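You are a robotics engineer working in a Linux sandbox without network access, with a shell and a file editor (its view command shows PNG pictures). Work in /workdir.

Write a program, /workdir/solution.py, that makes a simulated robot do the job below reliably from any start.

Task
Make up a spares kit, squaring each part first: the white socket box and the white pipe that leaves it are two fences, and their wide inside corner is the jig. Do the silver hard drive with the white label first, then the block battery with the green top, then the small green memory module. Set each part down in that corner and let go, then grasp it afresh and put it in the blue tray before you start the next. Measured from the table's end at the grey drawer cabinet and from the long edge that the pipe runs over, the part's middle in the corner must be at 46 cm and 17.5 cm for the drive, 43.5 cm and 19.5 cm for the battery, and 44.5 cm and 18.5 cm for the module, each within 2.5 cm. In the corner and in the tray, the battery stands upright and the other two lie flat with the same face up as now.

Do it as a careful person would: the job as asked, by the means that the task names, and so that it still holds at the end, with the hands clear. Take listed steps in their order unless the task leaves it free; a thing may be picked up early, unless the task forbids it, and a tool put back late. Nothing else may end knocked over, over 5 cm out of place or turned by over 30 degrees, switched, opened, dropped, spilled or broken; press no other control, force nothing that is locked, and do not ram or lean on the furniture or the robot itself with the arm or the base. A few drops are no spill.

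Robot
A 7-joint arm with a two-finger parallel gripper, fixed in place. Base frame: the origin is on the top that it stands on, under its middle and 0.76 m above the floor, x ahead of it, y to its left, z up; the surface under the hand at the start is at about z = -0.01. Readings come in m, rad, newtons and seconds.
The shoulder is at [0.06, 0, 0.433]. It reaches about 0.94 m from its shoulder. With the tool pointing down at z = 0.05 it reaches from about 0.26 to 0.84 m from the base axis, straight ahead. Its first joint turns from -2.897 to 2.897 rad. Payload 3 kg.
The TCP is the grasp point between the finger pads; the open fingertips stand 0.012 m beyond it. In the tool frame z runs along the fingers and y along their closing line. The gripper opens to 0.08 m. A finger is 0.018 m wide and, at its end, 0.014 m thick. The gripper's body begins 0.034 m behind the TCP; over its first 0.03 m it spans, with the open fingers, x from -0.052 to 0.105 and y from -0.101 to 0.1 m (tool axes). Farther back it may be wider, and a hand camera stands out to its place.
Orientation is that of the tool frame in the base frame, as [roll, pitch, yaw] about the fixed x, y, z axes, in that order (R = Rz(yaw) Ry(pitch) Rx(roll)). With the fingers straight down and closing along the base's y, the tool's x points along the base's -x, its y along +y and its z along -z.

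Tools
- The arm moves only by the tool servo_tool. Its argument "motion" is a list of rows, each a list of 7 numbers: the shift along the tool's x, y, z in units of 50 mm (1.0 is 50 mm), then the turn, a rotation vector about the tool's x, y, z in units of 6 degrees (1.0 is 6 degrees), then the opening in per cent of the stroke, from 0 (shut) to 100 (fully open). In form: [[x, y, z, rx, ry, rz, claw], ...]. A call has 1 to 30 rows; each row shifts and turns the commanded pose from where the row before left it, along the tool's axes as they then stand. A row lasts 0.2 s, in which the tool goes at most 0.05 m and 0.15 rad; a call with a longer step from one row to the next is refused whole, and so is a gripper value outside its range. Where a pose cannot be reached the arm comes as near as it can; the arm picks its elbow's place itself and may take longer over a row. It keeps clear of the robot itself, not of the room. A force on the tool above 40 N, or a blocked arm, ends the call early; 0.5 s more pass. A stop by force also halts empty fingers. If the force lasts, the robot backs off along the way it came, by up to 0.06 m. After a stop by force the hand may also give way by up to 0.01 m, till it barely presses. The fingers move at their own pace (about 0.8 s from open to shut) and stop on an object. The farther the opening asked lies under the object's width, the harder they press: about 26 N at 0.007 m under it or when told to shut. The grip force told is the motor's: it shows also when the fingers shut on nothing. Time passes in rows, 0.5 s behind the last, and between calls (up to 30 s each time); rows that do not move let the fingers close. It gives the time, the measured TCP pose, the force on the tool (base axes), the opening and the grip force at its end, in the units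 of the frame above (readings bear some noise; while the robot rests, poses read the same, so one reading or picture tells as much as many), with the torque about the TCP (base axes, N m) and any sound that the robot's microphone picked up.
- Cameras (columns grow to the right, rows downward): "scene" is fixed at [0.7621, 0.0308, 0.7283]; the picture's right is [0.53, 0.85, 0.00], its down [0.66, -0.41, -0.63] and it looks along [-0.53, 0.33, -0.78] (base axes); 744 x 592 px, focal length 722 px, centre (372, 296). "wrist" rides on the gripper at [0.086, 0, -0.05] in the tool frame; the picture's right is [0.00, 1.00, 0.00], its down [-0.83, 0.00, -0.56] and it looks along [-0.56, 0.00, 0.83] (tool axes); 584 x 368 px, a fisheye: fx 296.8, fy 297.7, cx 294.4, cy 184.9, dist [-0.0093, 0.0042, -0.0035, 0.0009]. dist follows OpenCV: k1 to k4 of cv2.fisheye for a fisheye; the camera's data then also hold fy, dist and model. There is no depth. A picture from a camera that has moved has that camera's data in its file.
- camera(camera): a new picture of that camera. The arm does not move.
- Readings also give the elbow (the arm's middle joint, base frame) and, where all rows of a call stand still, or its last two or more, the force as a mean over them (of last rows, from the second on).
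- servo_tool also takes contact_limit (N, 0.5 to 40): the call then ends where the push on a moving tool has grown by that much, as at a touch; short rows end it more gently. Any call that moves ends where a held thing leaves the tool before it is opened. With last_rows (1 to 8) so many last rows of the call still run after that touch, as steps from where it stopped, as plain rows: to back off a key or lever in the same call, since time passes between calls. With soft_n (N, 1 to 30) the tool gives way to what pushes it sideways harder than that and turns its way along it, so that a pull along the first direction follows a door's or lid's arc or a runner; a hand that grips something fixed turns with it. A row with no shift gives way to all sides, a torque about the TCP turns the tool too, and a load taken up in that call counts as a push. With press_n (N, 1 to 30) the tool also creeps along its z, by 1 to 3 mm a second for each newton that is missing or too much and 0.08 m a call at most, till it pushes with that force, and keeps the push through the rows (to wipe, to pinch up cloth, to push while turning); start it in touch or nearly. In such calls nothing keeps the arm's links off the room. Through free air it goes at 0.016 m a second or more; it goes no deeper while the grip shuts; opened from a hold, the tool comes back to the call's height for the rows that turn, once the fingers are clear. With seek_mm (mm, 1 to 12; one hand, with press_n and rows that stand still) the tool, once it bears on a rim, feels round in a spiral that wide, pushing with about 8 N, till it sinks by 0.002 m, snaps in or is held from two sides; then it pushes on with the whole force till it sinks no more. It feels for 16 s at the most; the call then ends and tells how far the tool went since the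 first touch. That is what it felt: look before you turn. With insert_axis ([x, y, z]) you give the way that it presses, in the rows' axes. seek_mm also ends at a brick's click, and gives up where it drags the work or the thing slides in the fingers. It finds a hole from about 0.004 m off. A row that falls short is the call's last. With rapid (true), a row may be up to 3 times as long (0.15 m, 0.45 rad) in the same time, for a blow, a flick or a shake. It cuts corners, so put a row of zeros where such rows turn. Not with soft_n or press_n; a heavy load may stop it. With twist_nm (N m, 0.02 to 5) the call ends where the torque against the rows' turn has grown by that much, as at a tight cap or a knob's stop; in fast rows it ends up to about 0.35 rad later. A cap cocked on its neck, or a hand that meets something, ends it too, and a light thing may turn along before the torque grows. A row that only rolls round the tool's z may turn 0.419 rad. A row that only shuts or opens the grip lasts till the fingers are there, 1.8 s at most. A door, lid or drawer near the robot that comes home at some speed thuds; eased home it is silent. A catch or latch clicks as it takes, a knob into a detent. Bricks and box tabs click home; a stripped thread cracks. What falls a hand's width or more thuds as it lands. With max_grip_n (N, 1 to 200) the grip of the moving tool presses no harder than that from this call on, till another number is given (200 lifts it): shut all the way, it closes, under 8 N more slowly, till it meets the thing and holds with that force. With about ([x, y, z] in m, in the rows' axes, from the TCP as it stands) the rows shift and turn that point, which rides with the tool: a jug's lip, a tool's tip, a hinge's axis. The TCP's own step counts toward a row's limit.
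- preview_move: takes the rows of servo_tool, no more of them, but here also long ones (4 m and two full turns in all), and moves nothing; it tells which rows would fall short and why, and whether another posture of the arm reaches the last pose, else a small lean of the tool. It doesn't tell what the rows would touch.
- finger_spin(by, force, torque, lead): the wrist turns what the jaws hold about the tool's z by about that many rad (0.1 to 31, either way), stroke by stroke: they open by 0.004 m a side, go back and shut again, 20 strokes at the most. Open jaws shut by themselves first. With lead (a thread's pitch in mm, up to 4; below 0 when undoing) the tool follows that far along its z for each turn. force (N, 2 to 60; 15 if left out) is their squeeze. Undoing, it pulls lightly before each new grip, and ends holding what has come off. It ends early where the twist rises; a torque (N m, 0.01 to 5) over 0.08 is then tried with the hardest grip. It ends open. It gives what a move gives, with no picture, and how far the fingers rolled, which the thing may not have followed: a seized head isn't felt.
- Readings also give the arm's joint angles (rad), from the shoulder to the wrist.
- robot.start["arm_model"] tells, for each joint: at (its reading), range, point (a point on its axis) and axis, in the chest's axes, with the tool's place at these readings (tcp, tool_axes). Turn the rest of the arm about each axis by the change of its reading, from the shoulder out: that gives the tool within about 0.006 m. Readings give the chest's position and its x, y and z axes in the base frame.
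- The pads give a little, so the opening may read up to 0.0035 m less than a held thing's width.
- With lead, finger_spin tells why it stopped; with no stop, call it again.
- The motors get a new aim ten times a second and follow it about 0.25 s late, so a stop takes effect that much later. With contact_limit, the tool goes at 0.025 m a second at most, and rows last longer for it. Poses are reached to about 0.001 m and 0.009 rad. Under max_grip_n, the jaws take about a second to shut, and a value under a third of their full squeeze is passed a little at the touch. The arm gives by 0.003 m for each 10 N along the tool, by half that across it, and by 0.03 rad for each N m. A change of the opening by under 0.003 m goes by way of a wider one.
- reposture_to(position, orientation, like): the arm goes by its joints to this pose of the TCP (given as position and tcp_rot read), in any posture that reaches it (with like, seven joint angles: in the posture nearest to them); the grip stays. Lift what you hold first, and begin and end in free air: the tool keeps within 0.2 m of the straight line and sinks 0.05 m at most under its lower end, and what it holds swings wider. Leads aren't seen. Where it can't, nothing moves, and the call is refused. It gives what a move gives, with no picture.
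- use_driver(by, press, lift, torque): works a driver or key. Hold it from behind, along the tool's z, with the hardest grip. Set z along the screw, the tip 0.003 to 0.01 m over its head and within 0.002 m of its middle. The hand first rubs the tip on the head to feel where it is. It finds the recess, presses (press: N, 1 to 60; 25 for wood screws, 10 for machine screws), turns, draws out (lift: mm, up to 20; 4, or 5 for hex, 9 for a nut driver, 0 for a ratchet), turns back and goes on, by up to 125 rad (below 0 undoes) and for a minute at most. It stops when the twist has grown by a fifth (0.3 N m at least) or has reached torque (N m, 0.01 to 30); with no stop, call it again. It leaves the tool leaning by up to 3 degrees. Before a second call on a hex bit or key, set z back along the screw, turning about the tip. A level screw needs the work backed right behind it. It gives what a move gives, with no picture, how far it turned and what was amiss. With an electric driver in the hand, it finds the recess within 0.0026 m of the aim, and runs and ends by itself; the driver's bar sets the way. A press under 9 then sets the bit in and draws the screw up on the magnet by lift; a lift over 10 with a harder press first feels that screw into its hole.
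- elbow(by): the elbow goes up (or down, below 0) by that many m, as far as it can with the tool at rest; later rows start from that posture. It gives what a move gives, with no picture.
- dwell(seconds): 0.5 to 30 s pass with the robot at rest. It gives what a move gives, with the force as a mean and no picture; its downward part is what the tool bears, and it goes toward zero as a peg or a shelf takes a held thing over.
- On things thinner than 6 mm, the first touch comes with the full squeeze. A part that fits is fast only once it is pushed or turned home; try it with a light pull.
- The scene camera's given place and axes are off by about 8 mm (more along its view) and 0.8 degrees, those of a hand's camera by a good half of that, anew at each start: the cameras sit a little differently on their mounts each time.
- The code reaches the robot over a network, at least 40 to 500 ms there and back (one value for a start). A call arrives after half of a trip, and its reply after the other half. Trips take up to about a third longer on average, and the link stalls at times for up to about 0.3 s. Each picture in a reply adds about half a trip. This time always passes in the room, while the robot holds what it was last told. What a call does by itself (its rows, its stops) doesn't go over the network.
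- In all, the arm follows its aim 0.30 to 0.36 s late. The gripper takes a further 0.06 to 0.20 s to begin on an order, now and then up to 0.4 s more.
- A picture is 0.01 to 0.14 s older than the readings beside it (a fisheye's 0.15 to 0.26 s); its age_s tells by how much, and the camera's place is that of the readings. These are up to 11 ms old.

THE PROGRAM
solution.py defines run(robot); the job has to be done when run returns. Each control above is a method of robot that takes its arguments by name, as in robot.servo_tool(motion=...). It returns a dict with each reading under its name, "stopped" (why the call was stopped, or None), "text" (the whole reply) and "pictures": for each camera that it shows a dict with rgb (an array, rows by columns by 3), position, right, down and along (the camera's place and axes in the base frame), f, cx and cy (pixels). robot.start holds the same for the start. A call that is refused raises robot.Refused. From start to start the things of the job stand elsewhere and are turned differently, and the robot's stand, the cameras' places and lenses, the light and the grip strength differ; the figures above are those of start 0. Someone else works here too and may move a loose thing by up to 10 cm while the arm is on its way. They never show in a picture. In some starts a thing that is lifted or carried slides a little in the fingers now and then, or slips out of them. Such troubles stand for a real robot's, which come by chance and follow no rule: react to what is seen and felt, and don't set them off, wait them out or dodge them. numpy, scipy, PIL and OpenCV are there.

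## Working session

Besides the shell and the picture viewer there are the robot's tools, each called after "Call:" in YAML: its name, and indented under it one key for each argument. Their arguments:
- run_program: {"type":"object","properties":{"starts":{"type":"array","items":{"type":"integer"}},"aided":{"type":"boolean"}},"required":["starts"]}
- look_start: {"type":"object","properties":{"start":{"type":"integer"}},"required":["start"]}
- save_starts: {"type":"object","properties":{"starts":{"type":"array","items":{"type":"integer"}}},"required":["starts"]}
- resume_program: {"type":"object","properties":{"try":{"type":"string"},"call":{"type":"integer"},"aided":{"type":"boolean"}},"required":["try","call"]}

Start 0 reads:
time: 0.0
position: [0.2677, 0.4245, 0.2651]
tcp_rot: [3.142, 0.0, 3.142]
wrist_force: [-0.6, 0.1, -0.6]
wrist_torque: [-0.02, -0.02, 0.03]
finger_gap: 0.08
grasp_force: 0.0
joint angles: [1.107, 0.058, 0.009, 2.487, 0.0, 0.595, 1.115]
elbow: [0.1049, 0.0906, 0.7425]
chest position: [0.0, -0.0, 0.4329]
chest axes: [[1.0, 0.0, 0.0], [0.0, 1.0, 0.0], [0.0, 0.0, 1.0]]
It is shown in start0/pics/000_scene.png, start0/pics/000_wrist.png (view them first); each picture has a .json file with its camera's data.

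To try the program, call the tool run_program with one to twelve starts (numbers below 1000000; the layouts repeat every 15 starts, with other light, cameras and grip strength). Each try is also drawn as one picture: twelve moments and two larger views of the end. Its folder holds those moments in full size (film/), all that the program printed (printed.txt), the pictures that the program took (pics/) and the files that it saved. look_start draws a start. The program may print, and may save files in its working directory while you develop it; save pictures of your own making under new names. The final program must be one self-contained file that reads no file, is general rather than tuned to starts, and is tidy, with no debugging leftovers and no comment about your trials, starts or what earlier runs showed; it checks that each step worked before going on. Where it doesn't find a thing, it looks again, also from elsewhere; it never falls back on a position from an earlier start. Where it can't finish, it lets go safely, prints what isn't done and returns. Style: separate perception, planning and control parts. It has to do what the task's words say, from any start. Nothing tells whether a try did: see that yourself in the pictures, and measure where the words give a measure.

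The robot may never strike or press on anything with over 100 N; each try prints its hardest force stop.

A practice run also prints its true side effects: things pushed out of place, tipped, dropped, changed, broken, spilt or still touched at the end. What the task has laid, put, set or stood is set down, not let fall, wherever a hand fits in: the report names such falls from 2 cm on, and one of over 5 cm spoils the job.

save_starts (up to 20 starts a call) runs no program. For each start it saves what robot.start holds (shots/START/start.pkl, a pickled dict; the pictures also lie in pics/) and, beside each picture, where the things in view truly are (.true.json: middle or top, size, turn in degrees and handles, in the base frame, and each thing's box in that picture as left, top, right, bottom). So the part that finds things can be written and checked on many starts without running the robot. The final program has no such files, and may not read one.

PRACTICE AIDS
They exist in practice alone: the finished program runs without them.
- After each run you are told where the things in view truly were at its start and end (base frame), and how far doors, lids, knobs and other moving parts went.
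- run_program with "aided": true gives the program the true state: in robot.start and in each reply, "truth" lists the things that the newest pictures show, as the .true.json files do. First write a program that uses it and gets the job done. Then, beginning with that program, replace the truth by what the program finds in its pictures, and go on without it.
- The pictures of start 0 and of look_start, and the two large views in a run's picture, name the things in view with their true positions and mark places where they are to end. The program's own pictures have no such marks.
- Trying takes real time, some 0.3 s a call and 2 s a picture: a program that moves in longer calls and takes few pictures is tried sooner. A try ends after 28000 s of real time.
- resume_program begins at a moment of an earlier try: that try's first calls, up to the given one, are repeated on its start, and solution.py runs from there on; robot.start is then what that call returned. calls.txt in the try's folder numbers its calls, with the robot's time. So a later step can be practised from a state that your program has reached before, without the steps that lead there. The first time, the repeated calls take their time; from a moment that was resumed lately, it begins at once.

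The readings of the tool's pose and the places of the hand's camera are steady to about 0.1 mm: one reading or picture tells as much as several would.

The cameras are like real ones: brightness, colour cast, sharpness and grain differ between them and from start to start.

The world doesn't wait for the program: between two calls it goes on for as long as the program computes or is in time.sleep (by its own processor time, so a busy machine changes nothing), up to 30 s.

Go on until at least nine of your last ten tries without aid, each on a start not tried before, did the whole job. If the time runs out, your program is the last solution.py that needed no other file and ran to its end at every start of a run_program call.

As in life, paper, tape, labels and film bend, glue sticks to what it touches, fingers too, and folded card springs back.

```bash
cd /workdir; ls -laR . | head -50; cat start0/pics/*.json; nproc; free -g; python3 -c "import cv2, scipy, numpy; print(cv2.__version__, scipy.__version__, numpy.__version__)"; pip list 2>/dev/null
```

```text
.:
total 16
drwxr-xr-x  4 agent agent 4096 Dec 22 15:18 .
drwxr-xr-x 22 root  root  4096 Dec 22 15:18 ..
drwxr-xr-x  2 agent agent 4096 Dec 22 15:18 pics
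drwxr-xr-x  3 agent agent 4096 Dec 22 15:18 start0

./pics:
total 8
drwxr-xr-x 2 agent agent 4096 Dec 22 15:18 .
drwxr-xr-x 4 agent agent 4096 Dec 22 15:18 ..

./start0:
total 12
drwxr-xr-x 3 agent agent 4096 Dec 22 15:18 .
drwxr-xr-x 4 agent agent 4096 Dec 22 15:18 ..
drwxr-xr-x 2 agent agent 4096 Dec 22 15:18 pics

./start0/pics:
total 916
drwxr-xr-x 2 agent agent   4096 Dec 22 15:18 .
drwxr-xr-x 3 agent agent   4096 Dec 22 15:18 ..
-rw-r--r-- 1 agent agent    196 Jan  1  1970 000_scene.json
-rw-r--r-- 1 agent agent 587461 Jan  1  1970 000_scene.png
-rw-r--r-- 1 agent agent    273 Jan  1  1970 000_wrist.json
-rw-r--r-- 1 agent agent 330050 Jan  1  1970 000_wrist.png
{"position": [0.7621, 0.0308, 0.7283], "right": [0.5302, 0.8479, 0.0], "down": [0.6586, -0.4118, -0.6298], "along": [-0.534, 0.3339, -0.7767], "f": 722.2, "cx": 372.0, "cy": 296.0, "age_s": 0.033}{"position": [0.1813, 0.4245, 0.3158], "right": [-0.0002, 1.0, 0.0003], "down": [0.8274, -0.0001, 0.5615], "along": [0.5615, 0.0004, -0.8274], "f": 296.8, "cx": 294.4, "cy": 184.9, "fy": 297.7, "dist": [-0.0093, 0.0042, -0.0035, 0.0009], "model": "fisheye", "age_s": 0.185}2
               total        used        free      shared  buff/cache   available
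Mem:               3           0           3           0           0           3
Swap:              0           0           0
4.12.0 1.16.1 2.3.5
```

View /workdir/start0/pics/000_scene.png

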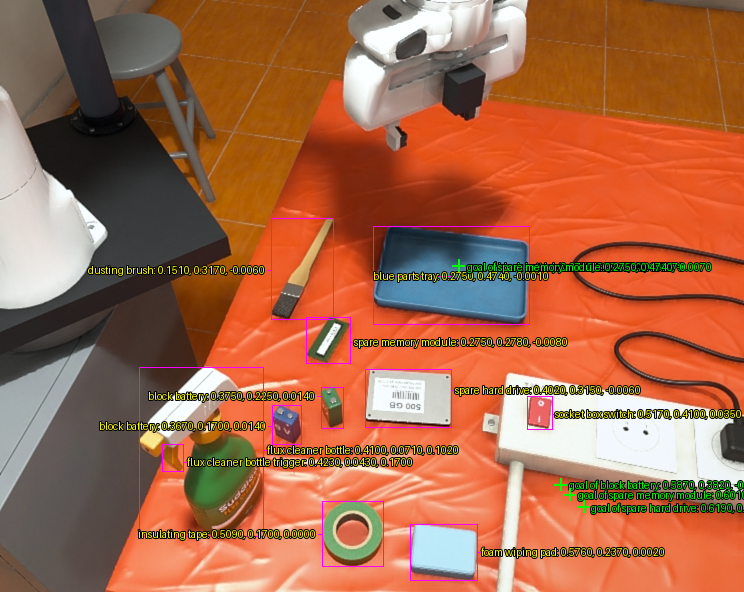

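View /workdir/start0/pics/000_wrist.png

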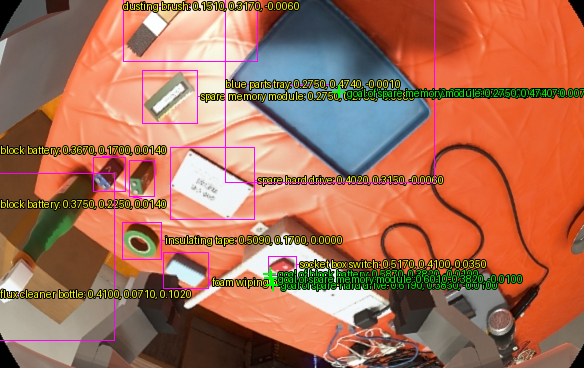

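Call:
save_starts:
  starts: [0,1,2,3,4,5,6,7,8,9,10,11,12,13,14,15,16,17,18,19]

```text
shots/0: start.pkl, pics/000_scene.true.json, pics/000_wrist.true.json
shots/1: start.pkl, pics/000_scene.true.json, pics/000_wrist.true.json
shots/2: start.pkl, pics/000_scene.true.json, pics/000_wrist.true.json
shots/3: start.pkl, pics/000_scene.true.json, pics/000_wrist.true.json
shots/4: start.pkl, pics/000_scene.true.json, pics/000_wrist.true.json
shots/5: start.pkl, pics/000_scene.true.json, pics/000_wrist.true.json
shots/6: start.pkl, pics/000_scene.true.json, pics/000_wrist.true.json
shots/7: start.pkl, pics/000_scene.true.json, pics/000_wrist.true.json
shots/8: start.pkl, pics/000_scene.true.json, pics/000_wrist.true.json
shots/9: start.pkl, pics/000_scene.true.json, pics/000_wrist.true.json
shots/10: start.pkl, pics/000_scene.true.json, pics/000_wrist.true.json
shots/11: start.pkl, pics/000_scene.true.json, pics/000_wrist.true.json
shots/12: start.pkl, pics/000_scene.true.json, pics/000_wrist.true.json
shots/13: start.pkl, pics/000_scene.true.json, pics/000_wrist.true.json
shots/14: start.pkl, pics/000_scene.true.json, pics/000_wrist.true.json
shots/15: start.pkl, pics/000_scene.true.json, pics/000_wrist.true.json
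shots/16: start.pkl, pics/000_scene.true.json, pics/000_wrist.true.json
shots/17: start.pkl, pics/000_scene.true.json, pics/000_wrist.true.json
shots/18: start.pkl, pics/000_scene.true.json, pics/000_wrist.true.json
shots/19: start.pkl, pics/000_scene.true.json, pics/000_wrist.true.json
```

Call:
look_start:
  start: 1

```text
time: 0.0
position: [0.3096, 0.3736, 0.2234]
tcp_rot: [-3.141, 0.0, 3.141]
wrist_force: [-0.9, -0.4, 0.1]
wrist_torque: [-0.04, -0.01, 0.01]
finger_gap: 0.0799
grasp_force: 0.0
joint angles: [0.976, 0.112, 0.007, 2.571, -0.002, 0.459, 0.983]
elbow: [0.1282, 0.0951, 0.7399]
chest position: [-0.0, 0.0, 0.4329]
chest axes: [[1.0, 0.0, 0.0], [0.0, 1.0, 0.0], [0.0, 0.0, 1.0]]
pictures: runs/002_start1/pics/000_scene.png, runs/002_start1/pics/000_wrist.png
```

```bash
cd /workdir; cat shots/0/pics/000_scene.true.json; echo; cat shots/0/pics/000_wrist.true.json; echo; ls shots/0/pics; python3 -c "
import pickle
d=pickle.load(open('shots/0/start.pkl','rb'))
for k,v in d.items():
    if k=='pictures':
        for c,p in v.items(): print(c,{a:(b if a!='rgb' else b.shape) for a,b in p.items()})
    else: print(k,repr(v))
"
```

```text
{"time_s": 0.0, "things": [{"name": "spare hard drive", "centre": [0.402, 0.315, -0.006], "size": [0.1, 0.07, 0.007], "yaw": -127.0, "tilt": 0, "foot_top_z": [-0.01, -0.003], "box": [365, 369, 451, 427]}, {"name": "orange work table", "top": [0.751, 0.907, -0.01], "size": [1.825, 0.89], "yaw": -135.0}, {"name": "blue parts tray", "top": [0.275, 0.474, -0.007], "size": [0.18, 0.12], "yaw": -132.0}, {"name": "block battery", "centre": [0.375, 0.225, 0.014], "size": [0.026, 0.017, 0.048], "yaw": -9.0, "tilt": 0, "foot_top_z": [-0.01, 0.038], "box": [321, 387, 343, 428]}, {"name": "spare memory module", "centre": [0.275, 0.278,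 -0.008], "size": [0.03, 0.068, 0.003], "yaw": -147.0, "tilt": 0, "foot_top_z": [-0.01, -0.007], "box": [306, 317, 350, 363]}, {"name": "blue parts tray", "centre": [0.275, 0.474, -0.001], "size": [0.2, 0.14, 0.018], "yaw": -132.0, "tilt": 0, "foot_top_z": [-0.01, 0.008], "box": [373, 226, 529, 324]}, {"name": "dusting brush", "centre": [0.151, 0.317, -0.006], "size": [0.188, 0.026, 0.008], "yaw": -51.0, "tilt": 0, "foot_top_z": [-0.01, -0.001], "box": [271, 218, 333, 319]}, {"name": "socket box switch", "centre": [0.517, 0.41, 0.035], "handles": [[0.517, 0.409, 0.04]], "moves": "turns", "axis": [0.71, 0.71, 0.0], "pivot": [0.516, 0.41, 0.032], "now": 12.0, "shut_open": [-12.0, 12.0], "box": [527, 396, 552, 429]}, {"name": "block battery", "centre": [0.367, 0.17, 0.014], "size": [0.026, 0.017, 0.048], "yaw": -150.0, "tilt": 0, "foot_top_z": [-0.01, 0.038], "box": [272, 405, 301, 444]}, {"name": "flux cleaner bottle", "centre": [0.41, 0.071, 0.102], "size": [0.099, 0.052, 0.225], "yaw": 115.0, "tilt": 0, "foot_top_z": [-0.01, 0.215], "box": [139, 367, 263, 536]}, {"name": "flux cleaner bottle trigger", "centre": [0.423, 0.043, 0.17], "handles": [[0.426, 0.037, 0.165]], "moves": "turns", "axis": [0.91, 0.42, 0.0], "pivot": [0.421, 0.047, 0.193], "now": -0.0, "shut_open": [0.0, 20.0], "box": [162, 444, 183, 471]}, {"name": "insulating tape", "centre": [0.509, 0.17, 0.0], "size": [0.062, 0.062, 0.019], "yaw": -135.0, "tilt": 0, "foot_top_z": [-0.01, 0.009], "box": [322, 501, 383, 566]}, {"name": "foam wiping pad", "centre": [0.576, 0.237, 0.002], "corners": [[0.573, 0.2, 0.006], [0.612, 0.247, 0.005], [0.58, 0.274, -0.002], [0.541, 0.227, -0.001]], "top_z": 0.014, "box": [410, 524, 477, 580]}]}
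{"time_s": 0.0, "things": [{"name": "spare hard drive", "centre": [0.402, 0.315, -0.006], "size": [0.1, 0.07, 0.007], "yaw": -127.0, "tilt": 0, "foot_top_z": [-0.01, -0.003], "box": [170, 147, 254, 219]}, {"name": "orange work table", "top": [0.751, 0.907, -0.01], "size": [1.825, 0.89], "yaw": -135.0}, {"name": "blue parts tray", "top": [0.275, 0.474, -0.007], "size": [0.18, 0.12], "yaw": -132.0}, {"name": "block battery", "centre": [0.375, 0.225, 0.014], "size": [0.026, 0.017, 0.048], "yaw": -9.0, "tilt": 0, "foot_top_z": [-0.01, 0.038], "box": [129, 160, 154, 196]}, {"name": "spare memory module", "centre": [0.275, 0.278, -0.008], "size": [0.03, 0.068, 0.003], "yaw": -147.0, "tilt": 0, "foot_top_z": [-0.01, -0.007], "box": [142, 70, 197, 123]}, {"name": "blue parts tray", "centre": [0.275, 0.474, -0.001], "size": [0.2, 0.14, 0.018], "yaw": -132.0, "tilt": 0, "foot_top_z": [-0.01, 0.008], "box": [225, -9, 434, 182]}, {"name": "dusting brush", "centre": [0.151, 0.317, -0.006], "size": [0.188, 0.026, 0.008], "yaw": -51.0, "tilt": 0, "foot_top_z": [-0.01, -0.001], "box": [123, -73, 257, 61]}, {"name": "socket box switch", "centre": [0.517, 0.41, 0.035], "handles": [[0.517, 0.409, 0.04]], "moves": "turns", "axis": [0.71, 0.71, 0.0], "pivot": [0.516, 0.41, 0.032], "now": 12.0, "shut_open": [-12.0, 12.0], "box": [268, 256, 296, 275]}, {"name": "block battery", "centre": [0.367, 0.17, 0.014], "size": [0.026, 0.017, 0.048], "yaw": -150.0, "tilt": 0, "foot_top_z": [-0.01, 0.038], "box": [93, 157, 125, 191]}, {"name": "flux cleaner bottle", "centre": [0.41, 0.071, 0.102], "size": [0.099, 0.052, 0.225], "yaw": 115.0, "tilt": 0, "foot_top_z": [-0.01, 0.215], "box": [-19, 173, 114, 340]}, {"name": "flux cleaner bottle trigger", "centre": [0.423, 0.043, 0.17], "handles": [[0.426, 0.037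, 0.165]], "moves": "turns", "axis": [0.91, 0.42, 0.0], "pivot": [0.421, 0.047, 0.193], "now": -0.0, "shut_open": [0.0, 20.0]}, {"name": "insulating tape", "centre": [0.509, 0.17, 0.0], "size": [0.062, 0.062, 0.019], "yaw": -135.0, "tilt": 0, "foot_top_z": [-0.01, 0.009], "box": [122, 222, 161, 259]}, {"name": "foam wiping pad", "centre": [0.576, 0.237, 0.002], "corners": [[0.573, 0.2, 0.006], [0.612, 0.247, 0.005], [0.58, 0.274, -0.002], [0.541, 0.227, -0.001]], "top_z": 0.014, "box": [163, 252, 208, 288]}]}
000_scene.json
000_scene.png
000_scene.true.json
000_wrist.json
000_wrist.png
000_wrist.true.json
stopped None
text 'time: 0.0\nposition: [0.2677, 0.4245, 0.2651]\ntcp_rot: [3.142, 0.0, 3.142]\nwrist_force: [-0.6, 0.1, -0.6]\nwrist_torque: [-0.02, -0.02, 0.03]\nfinger_gap: 0.08\ngrasp_force: 0.0\njoint angles: [1.107, 0.058, 0.009, 2.487, 0.0, 0.595, 1.115]\nelbow: [0.1049, 0.0906, 0.7425]\nchest position: [0.0, -0.0, 0.4329]\nchest axes: [[1.0, 0.0, 0.0], [0.0, 1.0, 0.0], [0.0, 0.0, 1.0]]'
time 0.0
position [0.2677, 0.4245, 0.2651]
tcp_rot [3.142, 0.0, 3.142]
wrist_force [-0.6, 0.1, -0.6]
wrist_torque [-0.02, -0.02, 0.03]
finger_gap 0.08
grasp_force 0.0
joint angles [1.107, 0.058, 0.009, 2.487, 0.0, 0.595, 1.115]
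elbow [0.1049, 0.0906, 0.7425]
chest position [0.0, -0.0, 0.4329]
chest axes [[1.0, 0.0, 0.0], [0.0, 1.0, 0.0], [0.0, 0.0, 1.0]]
scene {'position': array([0.7621, 0.0308, 0.7283]), 'right': array([0.5302, 0.8479, 0.    ]), 'down': array([ 0.6586, -0.4118, -0.6298]), 'along': array([-0.534 ,  0.3339, -0.7767]), 'f': 722.2, 'cx': 372.0, 'cy': 296.0, 'age_s': 0.033, 'rgb': (592, 744, 3)}
wrist {'position': array([0.1813, 0.4245, 0.3158]), 'right': array([-2.e-04,  1.e+00,  3.e-04]), 'down': array([ 8.274e-01, -1.000e-04,  5.615e-01]), 'along': array([ 5.615e-01,  4.000e-04, -8.274e-01]), 'f': 296.8, 'cx': 294.4, 'cy': 184.9, 'fy': 297.7, 'dist': array([-0.0093,  0.0042, -0.0035,  0.0009]), 'model': 'fisheye', 'age_s': 0.185, 'rgb': (368, 584, 3)}
arm_model {'at': [1.10724, 0.05847, 0.00803, 2.48744, -0.00087, 0.59568, 1.11596], 'range': [[-2.86234, 2.86234], [-1.72788, 1.72788], [-2.86234, 2.86234], [0.10472, 3.03687], [-2.86234, 2.86234], [-0.57596, 3.12414], [-3.64774, 2.07694]], 'point': [[0.06, 0.0, 0.0], [0.06, 0.0, 0.0], [0.0682, 0.0165, 0.3155], [0.1045, 0.0905, 0.3107], [0.2292, 0.3453, 0.0391], [0.2292, 0.3453, 0.0391], [0.2678, 0.4244, -0.0679]], 'axis': [[0.0, 0.0, 1.0], [-0.8945, 0.4471, 0.0], [0.0261, 0.0522, 0.9983], [-0.8981, 0.4399, 0.0005], [0.2464, 0.504, -0.8278], [-0.8984, 0.4392, 0.0], [0.0, 0.0, -1.0]], 'slides': [False, False, False, False, False, False, False], 'tcp': [0.2678, 0.4244, -0.1679], 'tool_axes': [[-1.0, -0.0001, 0.0], [-0.0001, 1.0, 0.0], [0.0, 0.0, -1.0]]}
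```

```bash
cd /workdir; mkdir -p dev; cat > dev/mont.py <<'E'
import sys,cv2,numpy as np
def mont(files,cols,scale,out):
    ims=[cv2.imread(f) if isinstance(f,str) else f for f in files]
    ims=[cv2.resize(i,None,fx=scale,fy=scale,interpolation=cv2.INTER_AREA if scale<1 else cv2.INTER_CUBIC) for i in ims]
    h=max(i.shape[0] for i in ims); w=max(i.shape[1] for i in ims)
    rows=(len(ims)+cols-1)//cols
    M=np.zeros((rows*h,cols*w,3),np.uint8)
    for k,i in enumerate(ims):
        M[k//cols*h:k//cols*h+i.shape[0],k%cols*w:k%cols*w+i.shape[1]]=i
    cv2.imwrite(out,M)
if __name__=='__main__':
    mont(sys.argv[4:],int(sys.argv[2]),float(sys.argv[3]),sys.argv[1])
E
python3 dev/mont.py dev/m1.png 3 0.8 shots/{0,1,2,3,4,5}/pics/000_scene.png
python3 dev/mont.py dev/m2.png 3 0.7 shots/{6,7,8,9,10,11,12,13,14}/pics/000_scene.png
```

```text
(no output)
```

View /workdir/dev/m1.png

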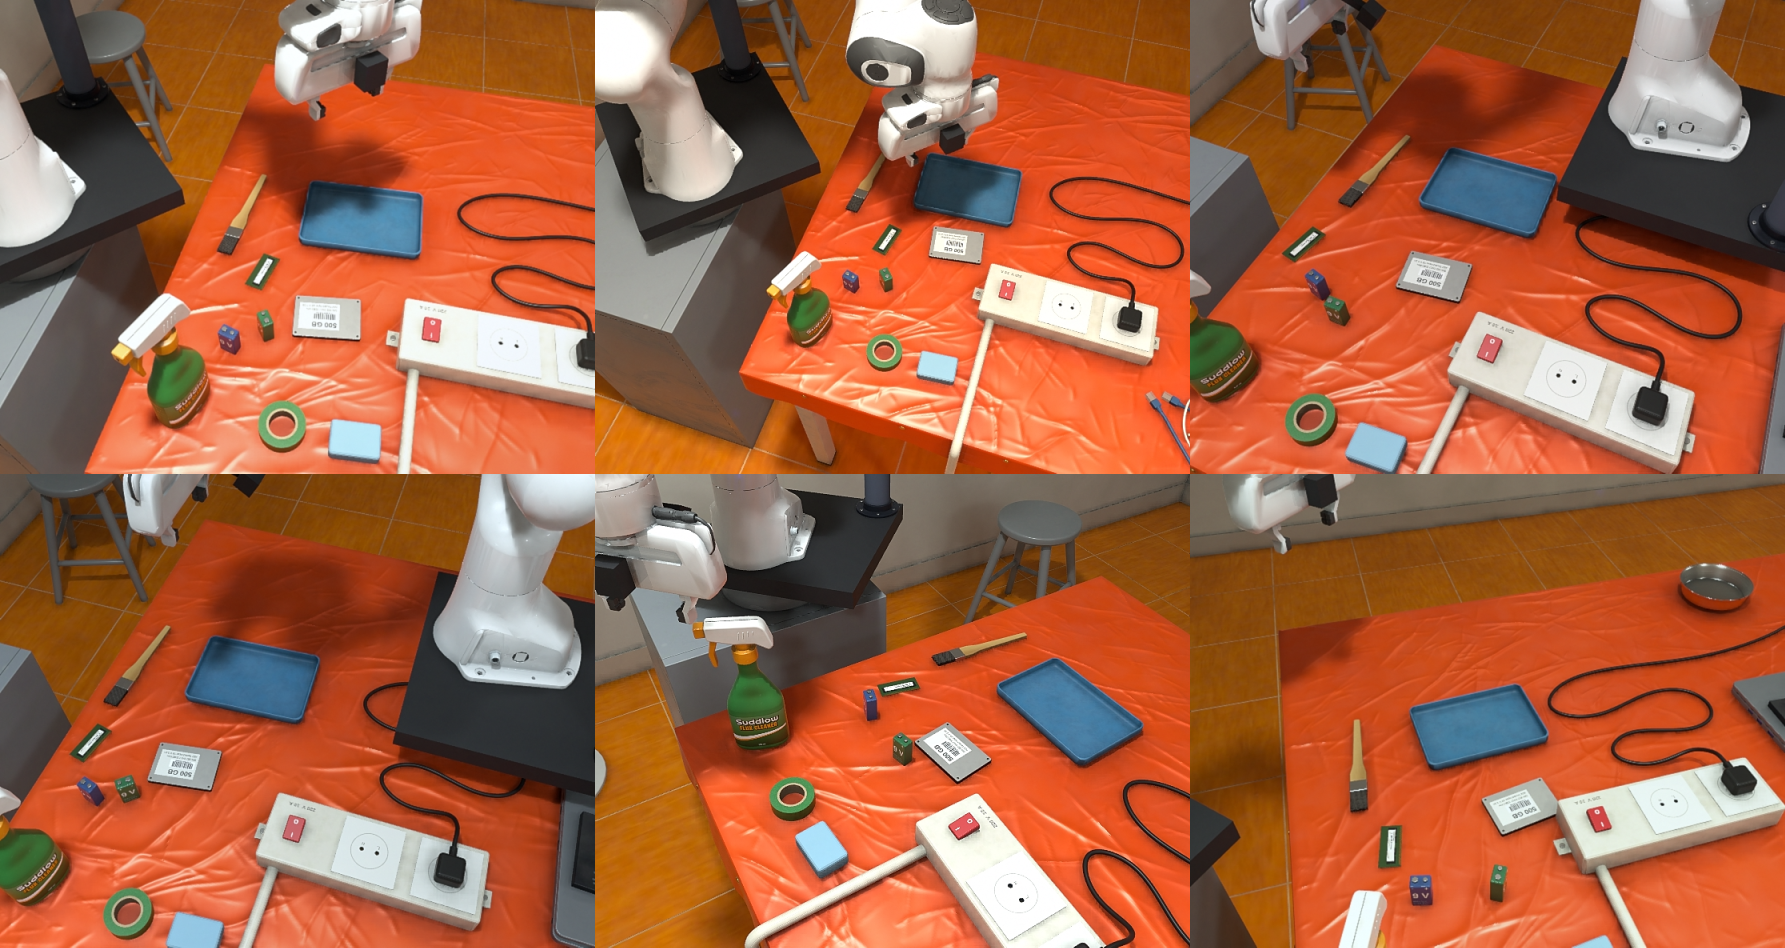

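View /workdir/dev/m2.png

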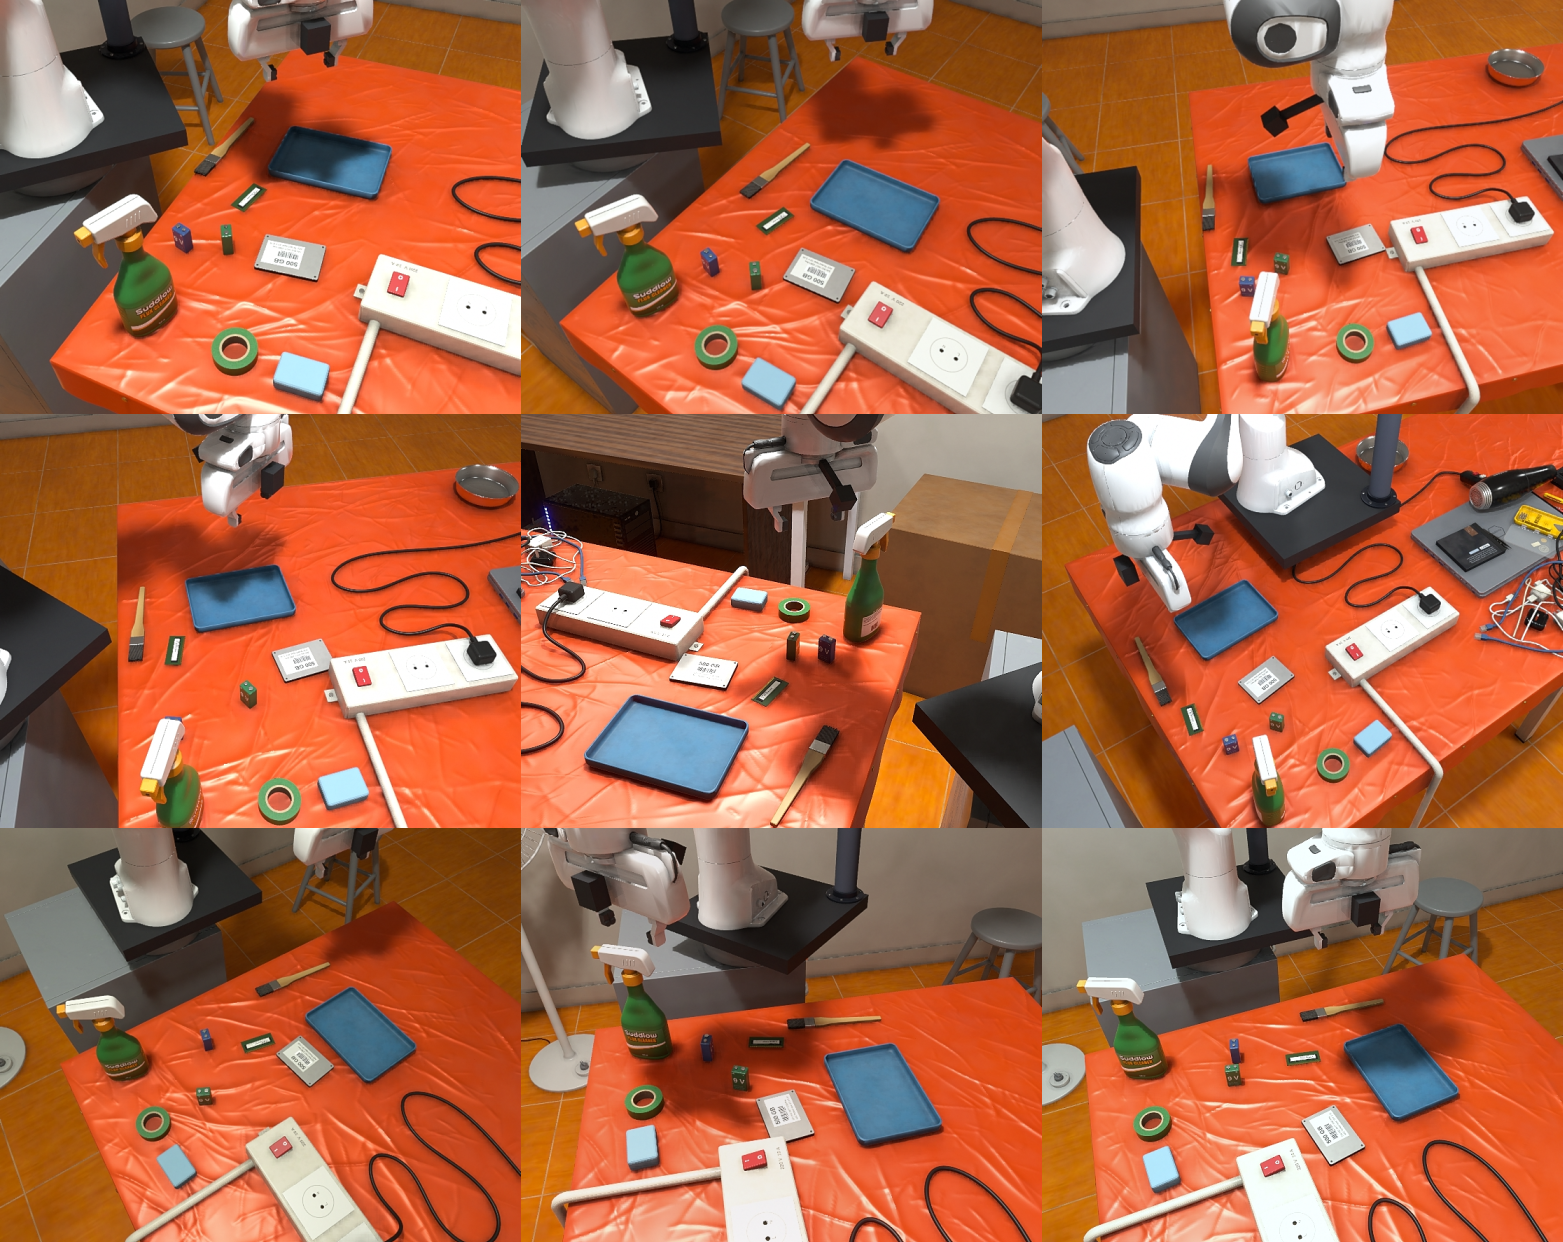

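```bash
cd /workdir; python3 -c "
import json,pickle
for s in range(20):
    d=pickle.load(open(f'shots/{s}/start.pkl','rb'))
    p=d['pictures']['scene']
    print('---',s,d['position'],d['tcp_rot'],p['position'],p['along'],p['f'],d['pictures']['wrist']['f'],d['chest position'])
    seen=set()
    for c in ('scene','wrist'):
      for t in json.load(open(f'shots/{s}/pics/000_{c}.true.json'))['things']:
        k=(t['name'],str(t.get('centre',t.get('top'))))
        if k in seen: continue
        seen.add(k)
        if 'trigger' in t['name'] or ('tray' in t['name'] and 'top' in t): continue
        if s>=15 and 'table' not in t['name'] and 'drive' not in t['name']: continue
        print('  ',t['name'][:18],t.get('centre',t.get('top')),t.get('size') if s<2 or 'dri' in t['name'] or 'tray' in t['name'] else '',t.get('yaw'))
"
```

```text
--- 0 [0.2677, 0.4245, 0.2651] [3.142, 0.0, 3.142] [0.7621 0.0308 0.7283] [-0.534   0.3339 -0.7767] 722.2 296.8 [0.0, -0.0, 0.4329]
   spare hard drive [0.402, 0.315, -0.006] [0.1, 0.07, 0.007] -127.0
   orange work table [0.751, 0.907, -0.01] [1.825, 0.89] -135.0
   block battery [0.375, 0.225, 0.014] [0.026, 0.017, 0.048] -9.0
   spare memory modul [0.275, 0.278, -0.008] [0.03, 0.068, 0.003] -147.0
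   blue parts tray [0.275, 0.474, -0.001] [0.2, 0.14, 0.018] -132.0
   dusting brush [0.151, 0.317, -0.006] [0.188, 0.026, 0.008] -51.0
   socket box switch [0.517, 0.41, 0.035] None None
   block battery [0.367, 0.17, 0.014] [0.026, 0.017, 0.048] -150.0
   flux cleaner bottl [0.41, 0.071, 0.102] [0.099, 0.052, 0.225] 115.0
   insulating tape [0.509, 0.17, 0.0] [0.062, 0.062, 0.019] -135.0
   foam wiping pad [0.576, 0.237, 0.002] None None
--- 1 [0.3096, 0.3736, 0.2234] [-3.141, 0.0, 3.141] [ 0.9165 -0.0088  1.0526] [-0.4937  0.2475 -0.8337] 813.3 296.8 [-0.0, 0.0, 0.4329]
   spare hard drive [0.373, 0.394, -0.006] [0.1, 0.07, 0.007] -127.0
   orange work table [0.751, 0.907, -0.01] [1.825, 0.89] -135.0
   block battery [0.388, 0.234, 0.014] [0.026, 0.017, 0.048] -3.0
   spare memory modul [0.298, 0.281, -0.008] [0.03, 0.068, 0.003] -147.0
   blue parts tray [0.27, 0.479, -0.001] [0.2, 0.14, 0.018] -132.0
   socket box switch [0.517, 0.41, 0.035] None None
   dusting brush [0.146, 0.321, -0.006] [0.188, 0.026, 0.008] -51.0
   block battery [0.362, 0.175, 0.014] [0.026, 0.017, 0.048] -150.0
   flux cleaner bottl [0.41, 0.071, 0.102] [0.099, 0.052, 0.225] 115.0
   insulating tape [0.509, 0.17, 0.0] [0.062, 0.062, 0.019] -135.0
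   foam wiping pad [0.576, 0.237, 0.002] None None
   hair dryer plug [0.665, 0.559, 0.039] [0.036, 0.036, 0.042] -135.0
--- 2 [0.5098, 0.2311, 0.2564] [3.141, 0.0, -3.142] [0.0021 0.822  0.7434] [ 0.2459 -0.5823 -0.7749] 758.7 296.8 [-0.0001, 0.0001, 0.4331]
   spare hard drive [0.278, 0.377, 0.004] [0.1, 0.07, 0.007] 8.0
   block battery [0.37, 0.496, 0.024]  0.0
   spare memory modul [0.495, 0.402, 0.002]  -12.0
   dusting brush [0.469, 0.213, 0.004]  84.0
   block battery [0.42, 0.469, 0.024]  -15.0
   blue parts tray [0.27, 0.189, 0.009] [0.2, 0.14, 0.018] 3.0
   flux cleaner bottl [0.46, 0.64, 0.112]  -110.0
--- 3 [0.4726, 0.1217, 0.3259] [-3.141, 0.0, -3.141] [0.1352 0.7133 0.8173] [ 0.1786 -0.5607 -0.8085] 758.6 296.8 [-0.0001, 0.0002, 0.4329]
   spare hard drive [0.442, 0.31, 0.004] [0.1, 0.07, 0.007] 8.0
   block battery [0.5, 0.38, 0.024]  -139.0
   spare memory modul [0.603, 0.314, 0.002]  -12.0
   blue parts tray [0.399, 0.12, 0.009] [0.2, 0.14, 0.018] 3.0
   dusting brush [0.598, 0.144, 0.004]  84.0
   block battery [0.549, 0.4, 0.024]  -15.0
   socket box switch [0.245, 0.376, 0.045]  None
--- 4 [0.4781, 0.0827, 0.272] [-3.141, 0.0, 3.142] [0.9716 0.5062 0.6865] [-0.6993 -0.1827 -0.6911] 749.9 296.8 [-0.0001, 0.0001, 0.4332]
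   spare hard drive [0.358, 0.438, -0.006] [0.1, 0.07, 0.007] -127.0
   orange work table [0.751, 0.978, -0.01]  -135.0
   block battery [0.39, 0.368, 0.014]  -121.0
   spare memory modul [0.237, 0.322, -0.008]  -147.0
   flux cleaner bottl [0.41, 0.142, 0.102]  115.0
   insulating tape [0.509, 0.241, 0.0]  -135.0
   foam wiping pad [0.576, 0.308, 0.002]  None
   block battery [0.313, 0.295, 0.014]  -150.0
--- 5 [0.0297, 0.5381, 0.3086] [3.142, 0.0, 3.142] [ 0.6202 -0.0292  0.6898] [-0.3628  0.6435 -0.6739] 743.9 296.8 [0.0001, 0.0001, 0.4331]
   spare hard drive [0.404, 0.482, -0.006] [0.1, 0.07, 0.007] -126.0
   block battery [0.438, 0.344, 0.014]  -74.0
   spare memory modul [0.276, 0.335, -0.008]  -147.0
   dusting brush [0.143, 0.435, -0.006]  -51.0
   blue parts tray [0.267, 0.593, -0.001] [0.2, 0.14, 0.018] -132.0
--- 6 [0.2518, 0.3734, 0.2438] [3.141, 0.0, 3.141] [0.8747 0.0811 0.65  ] [-0.6705  0.2539 -0.6971] 781.2 296.8 [0.0001, -0.0002, 0.4329]
   spare hard drive [0.384, 0.305, -0.006] [0.1, 0.07, 0.007] -127.0
   orange work table [0.751, 0.907, -0.01]  -135.0
   block battery [0.328, 0.221, 0.014]  -15.0
   spare memory modul [0.231, 0.292, -0.008]  -147.0
   blue parts tray [0.206, 0.461, -0.001] [0.2, 0.14, 0.018] -132.0
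   dusting brush [0.082, 0.303, -0.006]  -51.0
   block battery [0.298, 0.157, 0.014]  -150.0
   socket box switch [0.517, 0.41, 0.035]  None
   flux cleaner bottl [0.41, 0.071, 0.102]  115.0
   insulating tape [0.509, 0.17, 0.0]  -135.0
   foam wiping pad [0.576, 0.237, 0.002]  None
--- 7 [0.1458, 0.4628, 0.2372] [-3.141, 0.0, 3.142] [0.8569 0.2013 0.6962] [-0.6396  0.1019 -0.7619] 734.9 296.8 [-0.0, 0.0001, 0.433]
   spare hard drive [0.406, 0.345, -0.006] [0.1, 0.07, 0.007] -127.0
   block battery [0.404, 0.241, 0.014]  -3.0
   spare memory modul [0.278, 0.292, -0.008]  -147.0
   blue parts tray [0.274, 0.476, -0.001] [0.2, 0.14, 0.018] -132.0
   dusting brush [0.15, 0.318, -0.006]  -51.0
   socket box switch [0.517, 0.41, 0.035]  None
   block battery [0.366, 0.172, 0.014]  -150.0
--- 8 [0.4845, -0.0226, 0.2852] [3.142, 0.0, 3.141] [ 0.3289 -0.4867  0.7289] [ 0.1432  0.6475 -0.7485] 644.6 296.8 [-0.0001, -0.0001, 0.4329]
   spare hard drive [0.544, 0.01, -0.006] [0.1, 0.07, 0.007] -172.0
   orange work table [1.173, 0.16, -0.01]  180.0
   block battery [0.39, -0.016, 0.014]  -28.0
   spare memory modul [0.317, 0.045, -0.008]  168.0
   flux cleaner bottl [0.34, -0.19, 0.102]  70.0
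   socket box switch [0.655, -0.026, 0.035]  None
   block battery [0.321, -0.05, 0.014]  165.0
   insulating tape [0.48, -0.19, 0.0]  180.0
   foam wiping pad [0.575, -0.19, 0.002]  None
   blue parts tray [0.471, 0.23, -0.001] [0.2, 0.14, 0.018] -177.0
   dusting brush [0.272, 0.206, -0.006]  -96.0
   hair dryer plug [0.865, -0.025, 0.039]  180.0
--- 9 [0.2425, 0.4873, 0.2222] [-3.141, 0.0, -3.141] [ 0.6369 -0.0813  0.7198] [-0.3813  0.556  -0.7386] 709.6 296.8 [-0.0001, 0.0001, 0.4332]
   spare hard drive [0.406, 0.414, -0.006] [0.1, 0.07, 0.007] -127.0
   block battery [0.373, 0.288, 0.014]  -14.0
   spare memory modul [0.197, 0.303, -0.008]  -147.0
   blue parts tray [0.22, 0.475, -0.001] [0.2, 0.14, 0.018] -132.0
   dusting brush [0.096, 0.317, -0.006]  -51.0
   socket box switch [0.517, 0.41, 0.035]  None
   block battery [0.312, 0.17, 0.014]  -150.0
--- 10 [0.42, 0.2429, 0.2556] [-3.142, 0.0, -3.141] [-0.2747  0.5955  0.6057] [ 0.7568 -0.3304 -0.564 ] 813.3 296.8 [0.0001, 0.0001, 0.4332]
   spare hard drive [0.444, 0.42, -0.006] [0.1, 0.07, 0.007] -127.0
   orange work table [0.786, 0.942, -0.01]  -135.0
   block battery [0.426, 0.262, 0.014]  -42.0
   spare memory modul [0.356, 0.335, -0.008]  -147.0
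   flux cleaner bottl [0.445, 0.106, 0.102]  115.0
   block battery [0.396, 0.212, 0.014]  -150.0
   insulating tape [0.544, 0.205, 0.0]  -135.0
   foam wiping pad [0.612, 0.272, 0.002]  None
   socket box switch [0.552, 0.445, 0.035]  None
   dusting brush [0.18, 0.358, -0.006]  -51.0
   blue parts tray [0.304, 0.516, -0.001] [0.2, 0.14, 0.018] -132.0
--- 11 [0.4598, 0.3197, 0.3128] [3.141, 0.0, 3.141] [0.6225 0.9778 1.0257] [-0.3516 -0.5015 -0.7905] 813.3 296.8 [0.0001, -0.0001, 0.4329]
   spare hard drive [0.32, 0.405, 0.004] [0.1, 0.07, 0.007] 8.0
   orange work table [-0.373, 0.29, 0.0]  0.0
   block battery [0.361, 0.51, 0.024]  128.0
   spare memory modul [0.492, 0.398, 0.002]  -12.0
   dusting brush [0.508, 0.244, 0.004]  84.0
   block battery [0.459, 0.5, 0.024]  -15.0
   blue parts tray [0.309, 0.22, 0.009] [0.2, 0.14, 0.018] 3.0
   flux cleaner bottl [0.46, 0.64, 0.112]  -110.0
   socket box switch [0.145, 0.476, 0.045]  None
--- 12 [0.3459, 0.2606, 0.281] [3.141, 0.0, -3.142] [ 0.8595 -0.2367  0.783 ] [-0.4665  0.2959 -0.8336] 629.8 296.8 [0.0001, -0.0, 0.4331]
   spare hard drive [0.521, 0.076, -0.006] [0.1, 0.07, 0.007] -172.0
   orange work table [1.173, 0.11, -0.01]  180.0
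   block battery [0.489, -0.136, 0.014]  62.0
   spare memory modul [0.432, 0.02, -0.008]  168.0
   dusting brush [0.331, 0.185, -0.006]  -96.0
   blue parts tray [0.53, 0.209, -0.001] [0.2, 0.14, 0.018] -177.0
   block battery [0.38, -0.071, 0.014]  165.0
--- 13 [0.466, 0.1875, 0.3172] [3.141, 0.0, 3.142] [0.8254 0.6761 0.6302] [-0.6182 -0.4295 -0.6583] 707.5 296.8 [-0.0001, 0.0001, 0.4331]
   spare hard drive [0.399, 0.38, -0.006] [0.1, 0.07, 0.007] -127.0
   orange work table [0.751, 0.907, -0.01]  -135.0
   block battery [0.385, 0.279, 0.014]  110.0
   spare memory modul [0.266, 0.246, -0.008]  -147.0
   flux cleaner bottl [0.41, 0.071, 0.102]  115.0
   insulating tape [0.509, 0.17, 0.0]  -135.0
   block battery [0.358, 0.18, 0.014]  -150.0
   foam wiping pad [0.576, 0.237, 0.002]  None
   socket box switch [0.517, 0.41, 0.035]  None
--- 14 [0.4681, 0.1275, 0.2902] [3.142, 0.0, 3.142] [ 1.0168 -0.1574  0.6928] [-0.6399  0.2498 -0.7267] 674.8 296.8 [0.0, 0.0, 0.4329]
   spare hard drive [0.613, 0.045, -0.006] [0.1, 0.07, 0.007] -172.0
   orange work table [1.173, 0.11, -0.01]  180.0
   block battery [0.438, -0.081, 0.014]  -104.0
   spare memory modul [0.429, 0.062, -0.008]  168.0
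   blue parts tray [0.53, 0.219, -0.001] [0.2, 0.14, 0.018] -177.0
   dusting brush [0.331, 0.195, -0.006]  -96.0
   block battery [0.38, -0.061, 0.014]  165.0
   socket box switch [0.655, -0.076, 0.035]  None
   flux cleaner bottl [0.34, -0.24, 0.102]  70.0
--- 15 [0.5165, 0.2157, 0.2357] [-3.142, 0.0, -3.141] [-0.1391  0.4865  0.7679] [ 0.5754 -0.2858 -0.7663] 803.7 296.8 [-0.0001, -0.0, 0.4331]
   spare hard drive [0.402, 0.315, -0.006] [0.1, 0.07, 0.007] -127.0
   orange work table [0.751, 0.907, -0.01]  -135.0
--- 16 [0.3748, 0.2433, 0.2647] [3.142, 0.0, -3.142] [ 0.7561 -0.0426  0.6792] [-0.5266  0.446  -0.7238] 693.8 296.8 [0.0, -0.0, 0.433]
   spare hard drive [0.373, 0.394, -0.006] [0.1, 0.07, 0.007] -127.0
   orange work table [0.751, 0.907, -0.01]  -135.0
--- 17 [0.1432, 0.4255, 0.3156] [3.142, 0.0, -3.141] [0.7184 0.0886 0.7429] [-0.5924  0.3323 -0.734 ] 752.3 296.8 [0.0001, 0.0001, 0.4331]
   spare hard drive [0.278, 0.377, 0.004] [0.1, 0.07, 0.007] 8.0
   orange work table [-0.372, 0.29, 0.0]  0.0
--- 18 [0.0202, 0.4483, 0.3232] [-3.142, 0.0, 3.141] [0.9193 0.2868 0.7188] [-0.6974 -0.0156 -0.7165] 594.9 296.8 [-0.0, -0.0002, 0.4331]
   spare hard drive [0.442, 0.31, 0.004] [0.1, 0.07, 0.007] 8.0
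   orange work table [-0.272, 0.19, 0.0]  0.0
   slim disc drive [-0.194, 0.28, 0.027] [0.128, 0.113, 0.012] -4.0
--- 19 [0.468, 0.1279, 0.2368] [-3.142, 0.0, 3.142] [-0.2166  0.4475  0.7441] [ 0.6875 -0.0552 -0.7241] 747.7 296.8 [0.0001, -0.0, 0.4332]
   spare hard drive [0.358, 0.438, -0.006] [0.1, 0.07, 0.007] -127.0
```

```bash
cd /workdir; cat > solution.py <<'E'
import numpy as np, pickle, time
from scipy.spatial.transform import Rotation as Rot
def down(h):
    return Rot.from_euler('xyz',[np.pi,0,np.pi+h]).as_matrix()
class Arm:
    def __init__(s,robot):
        s.r=robot; s.take(robot.start)
    def take(s,d):
        s.d=d; s.p=np.array(d['position']); s.R=Rot.from_euler('xyz',d['tcp_rot']).as_matrix(); return d
    def go(s,p,R,claw=100,step=0.04,tail=1,**k):
        dp=np.array(p)-s.p; rv=Rot.from_matrix(s.R.T@R).as_rotvec()
        n=int(max(1,np.ceil(np.linalg.norm(dp)/step),np.ceil(np.linalg.norm(rv)/0.14)))
        rows=[];Rc=s.R
        for i in range(n):
            rows.append([*(Rc.T@dp/n/0.05),*(np.degrees(rv/n)/6),claw]); Rc=Rc@Rot.from_rotvec(rv/n).as_matrix()
        rows+=[[0]*6+[claw]]*tail
        d=s.take(s.r.servo_tool(motion=[[float(x) for x in r] for r in rows],**k))
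        print('go',np.round(p,4),'err',np.round((s.p-p)*1000,1),np.round(Rot.from_matrix(R.T@s.R).as_rotvec(),4),d['time'],d['stopped'],d['wrist_force'],d['finger_gap'],list(d.get('pictures',{})),d['joint angles'])
        return d
def run(robot):
    a=Arm(robot); out=[]
    print([m for m in dir(robot) if not m.startswith('_')])
    def snap(c='wrist'):
        d=robot.camera(camera=c); out.append(d); return d
    O=np.array([0.4204,-0.0529,-0.01]);U=np.array([.7071,.7071,0]);V=np.array([-.7071,.7071,0]);Z=np.array([0,0,1.])
    T=lambda u,v,z:O+u*U+v*V+z*Z
    h=np.radians(45)
    d=a.go(T(.28,.35,.28),down(h)); print(d['text']); print(d.keys())
    d=snap(); print(d['text']); print(d.keys())
    for u,v,z,hh in [(.28,.35,.28,90),(.28,.35,.28,170),(.42,.2,.22,170),(.42,.2,.22,90),(.42,.2,.22,0),(.45,.16,.12,90),(.25,.28,.12,8),(.25,.28,.06,8),(.165,.23,.12,40),(.13,.335,.1,-12),(.27,.475,.15,0)]:
        a.go(T(u,v,z+.0),down(h+np.radians(hh)),tail=2); snap()
    a.go(T(.5,.12,.15),down(h+np.pi/2))
    a.go(T(.5,.12,.03),down(h+np.pi/2))
    for i in range(3): a.go(a.p,a.R)
    d=a.go(T(.5,.12,.0),down(h+np.pi/2),step=0.002,contact_limit=3); print(d['text'])
    snap(); snap('scene')
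    for i in range(3): a.go(a.p,a.R)
    a.go(a.p+[0,0,.001],a.R)
    a.go(a.p+[0,0,.001],a.R)
    a.go(a.p+[0,0,.01],a.R,claw=0,tail=5)
    d=a.go(T(.5,.12,.0),down(h+np.pi/2),claw=0,step=0.001,contact_limit=3); print(d['text'])
    snap(); snap('scene')
    a.go(a.p+[0,0,.1],a.R)
    pickle.dump(out,open('views.pkl','wb'))
E
```

```text
(no output)
```

Call:
run_program:
  starts: [0]
  aided: true

```text
start 0: the program ran to its end; ended at 57 s after 42 calls; force stops 0; side effects: none; picture: runs/003_start0/film.png
truly, at the start (base frame, m): spare hard drive middle [0.402, 0.315, -0.006], turned -127.0 degrees; orange work table top [0.751, 0.907, -0.01], turned -135.0 degrees; blue parts tray top [0.275, 0.474, -0.007], turned -132.0 degrees; block battery middle [0.375, 0.225, 0.014], turned -9.0 degrees; spare memory module middle [0.275, 0.278, -0.008], turned -147.0 degrees; blue parts tray middle [0.275, 0.474, -0.001], turned -132.0 degrees; dusting brush middle [0.151, 0.317, -0.006], turned -51.0 degrees; socket box switch middle [0.517, 0.41, 0.035], turned to 12.0 degrees (shut -12.0, open 12.0); block battery middle [0.367, 0.17, 0.014], turned -150.0 degrees; flux cleaner bottle middle [0.41, 0.071, 0.102], turned 115.0 degrees; flux cleaner bottle trigger middle [0.423, 0.043, 0.17], turned to -0.0 degrees (shut 0.0, open 20.0); insulating tape middle [0.509, 0.17, 0.0], turned -135.0 degrees; foam wiping pad middle [0.576, 0.237, 0.002]
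truly, at the end (base frame, m): spare hard drive middle [0.402, 0.315, -0.006], turned -127.0 degrees; blue parts tray top [0.275, 0.474, -0.007], turned -132.0 degrees; block battery middle [0.375, 0.225, 0.014], turned -9.0 degrees; spare memory module middle [0.275, 0.278, -0.008], turned -147.0 degrees; hair dryer plug middle [0.665, 0.559, 0.039], turned -135.0 degrees; socket box switch middle [0.517, 0.41, 0.035], turned to 12.0 degrees (shut -12.0, open 12.0); network plug middle [0.792, 0.529, -0.005], turned 178.0 degrees; foam wiping pad middle [0.576, 0.237, 0.002]; network plug middle [0.803, 0.559, -0.005], turned -152.0 degrees; insulating tape middle [0.509, 0.17, 0.0], turned -135.0 degrees; three-pin plug middle [0.91, 0.597, 0.01], turned -110.0 degrees; usb plug middle [0.859, 0.659, -0.006], turned 43.0 degrees; phone charger lead middle [0.946, 0.598, -0.007]; phone charger usb plug middle [0.907, 0.66, 0.002], turned 46.0 degrees; looped white lead middle [0.966, 0.598, 0.0]; blue network lead middle [0.94, 0.634, 0.004]
truly, parts that move: socket box switch turns from -12 (shut) to 12 (open) degrees: 12 at the start, 12 to 12 on the way, 12 at the end; flux cleaner bottle trigger turns from 0 (shut) to 20 (open) degrees: -0 at the start, -0 to -0 on the way, -0 at the end
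66, -1.888]
time: 44.0
position: [0.6883, 0.3867, 0.0026]
tcp_rot: [3.138, -0.003, -0.782]
wrist_force: [0.8, 0.4, 0.3]
wrist_torque: [0.0, -0.03, 0.03]
finger_gap: 0.08
grasp_force: 0.1
joint angles: [0.646, 1.325, -0.141, 1.065, 0.19, 0.766, -1.888]
elbow: [0.3276, 0.1873, 0.4324]
joints allow a turn about the tool's z of: [4.189, -1.92]
chest position: [0.0, -0.0, 0.4329]
chest axes: [[1.0, 0.0, 0.0], [0.0, 1.0, 0.0], [0.0, 0.0, 1.0]]
stopped in row 12: the force on the tool changed by as much as was asked; the commanded pose now lies on the row's line, as far along as the tool got
go [0.6883 0.3867 0.0026] err [0. 0. 0.] [-0.     0.002  0.   ] 45.2 None [-1.0, -0.2, 1.0] 0.08 [] [0.646, 1.325, -0.141, 1.065, 0.19, 0.766, -1.887]
go [0.6883 0.3867 0.0026] err [0. 0. 0.] [0. 0. 0.] 46.3 None [0.4, 0.3, -0.3] 0.08 [] [0.646, 1.325, -0.141, 1.065, 0.19, 0.766, -1.887]
go [0.6883 0.3867 0.0026] err [0. 0. 0.] [0. 0. 0.] 47.3 None [0.0, -0.5, 0.1] 0.08 [] [0.646, 1.325, -0.141, 1.065, 0.19, 0.766, -1.888]
go [0.6883 0.3867 0.0036] err [0. 0. 0.] [0. 0. 0.] 48.4 None [0.4, 0.0, -0.4] 0.08 [] [0.646, 1.321, -0.141, 1.066, 0.19, 0.766, -1.887]
go [0.6883 0.3867 0.0046] err [ 0.2 -0.1  0.8] [0. 0. 0.] 49.4 None [-0.7, -0.6, 0.0] 0.08 [] [0.646, 1.316, -0.141, 1.073, 0.19, 0.766, -1.888]
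go [0.6885 0.3866 0.0154] err [ 0.6 -0.8 -0.6] [ 0.002 -0.005  0.005] 51.3 None [0.1, 0.7, 0.1] 0.0 [] [0.642, 1.288, -0.138, 1.1, 0.192, 0.768, -1.888]
go [ 0.6891  0.3855 -0.01  ] err [-0.7 -0.  12.4] [-0.0016 -0.      0.0016] 54.9 stopped in row 15: the force on the tool changed by as much as was asked; the commanded pose now lies on the row's line, as far along as the tool got [-1.3, 1.1, 0.5] 0.0 [] [0.639, 1.321, -0.133, 1.07, 0.188, 0.763, -1.887]
time: 54.9
position: [0.6884, 0.3855, 0.0024]
tcp_rot: [3.14, 0.0, -0.787]
wrist_force: [-1.3, 1.1, 0.5]
wrist_torque: [-0.06, -0.04, -0.01]
finger_gap: 0.0
grasp_force: 18.2
joint angles: [0.639, 1.321, -0.133, 1.07, 0.188, 0.763, -1.887]
elbow: [0.3288, 0.1835, 0.4295]
joints allow a turn about the tool's z of: [4.189, -2.094]
chest position: [0.0, -0.0, 0.4329]
chest axes: [[1.0, 0.0, 0.0], [0.0, 1.0, 0.0], [0.0, 0.0, 1.0]]
stopped in row 15: the force on the tool changed by as much as was asked; the commanded pose now lies on the row's line, as far along as the tool got
go [0.6884 0.3855 0.1024] err [ 0.9  0.1 -1.2] [0.0052 0.     0.    ] 56.5 None [0.4, 0.5, 0.5] 0.0797 [] [0.646, 1.066, -0.131, 1.276, 0.161, 0.806, -1.883]
```

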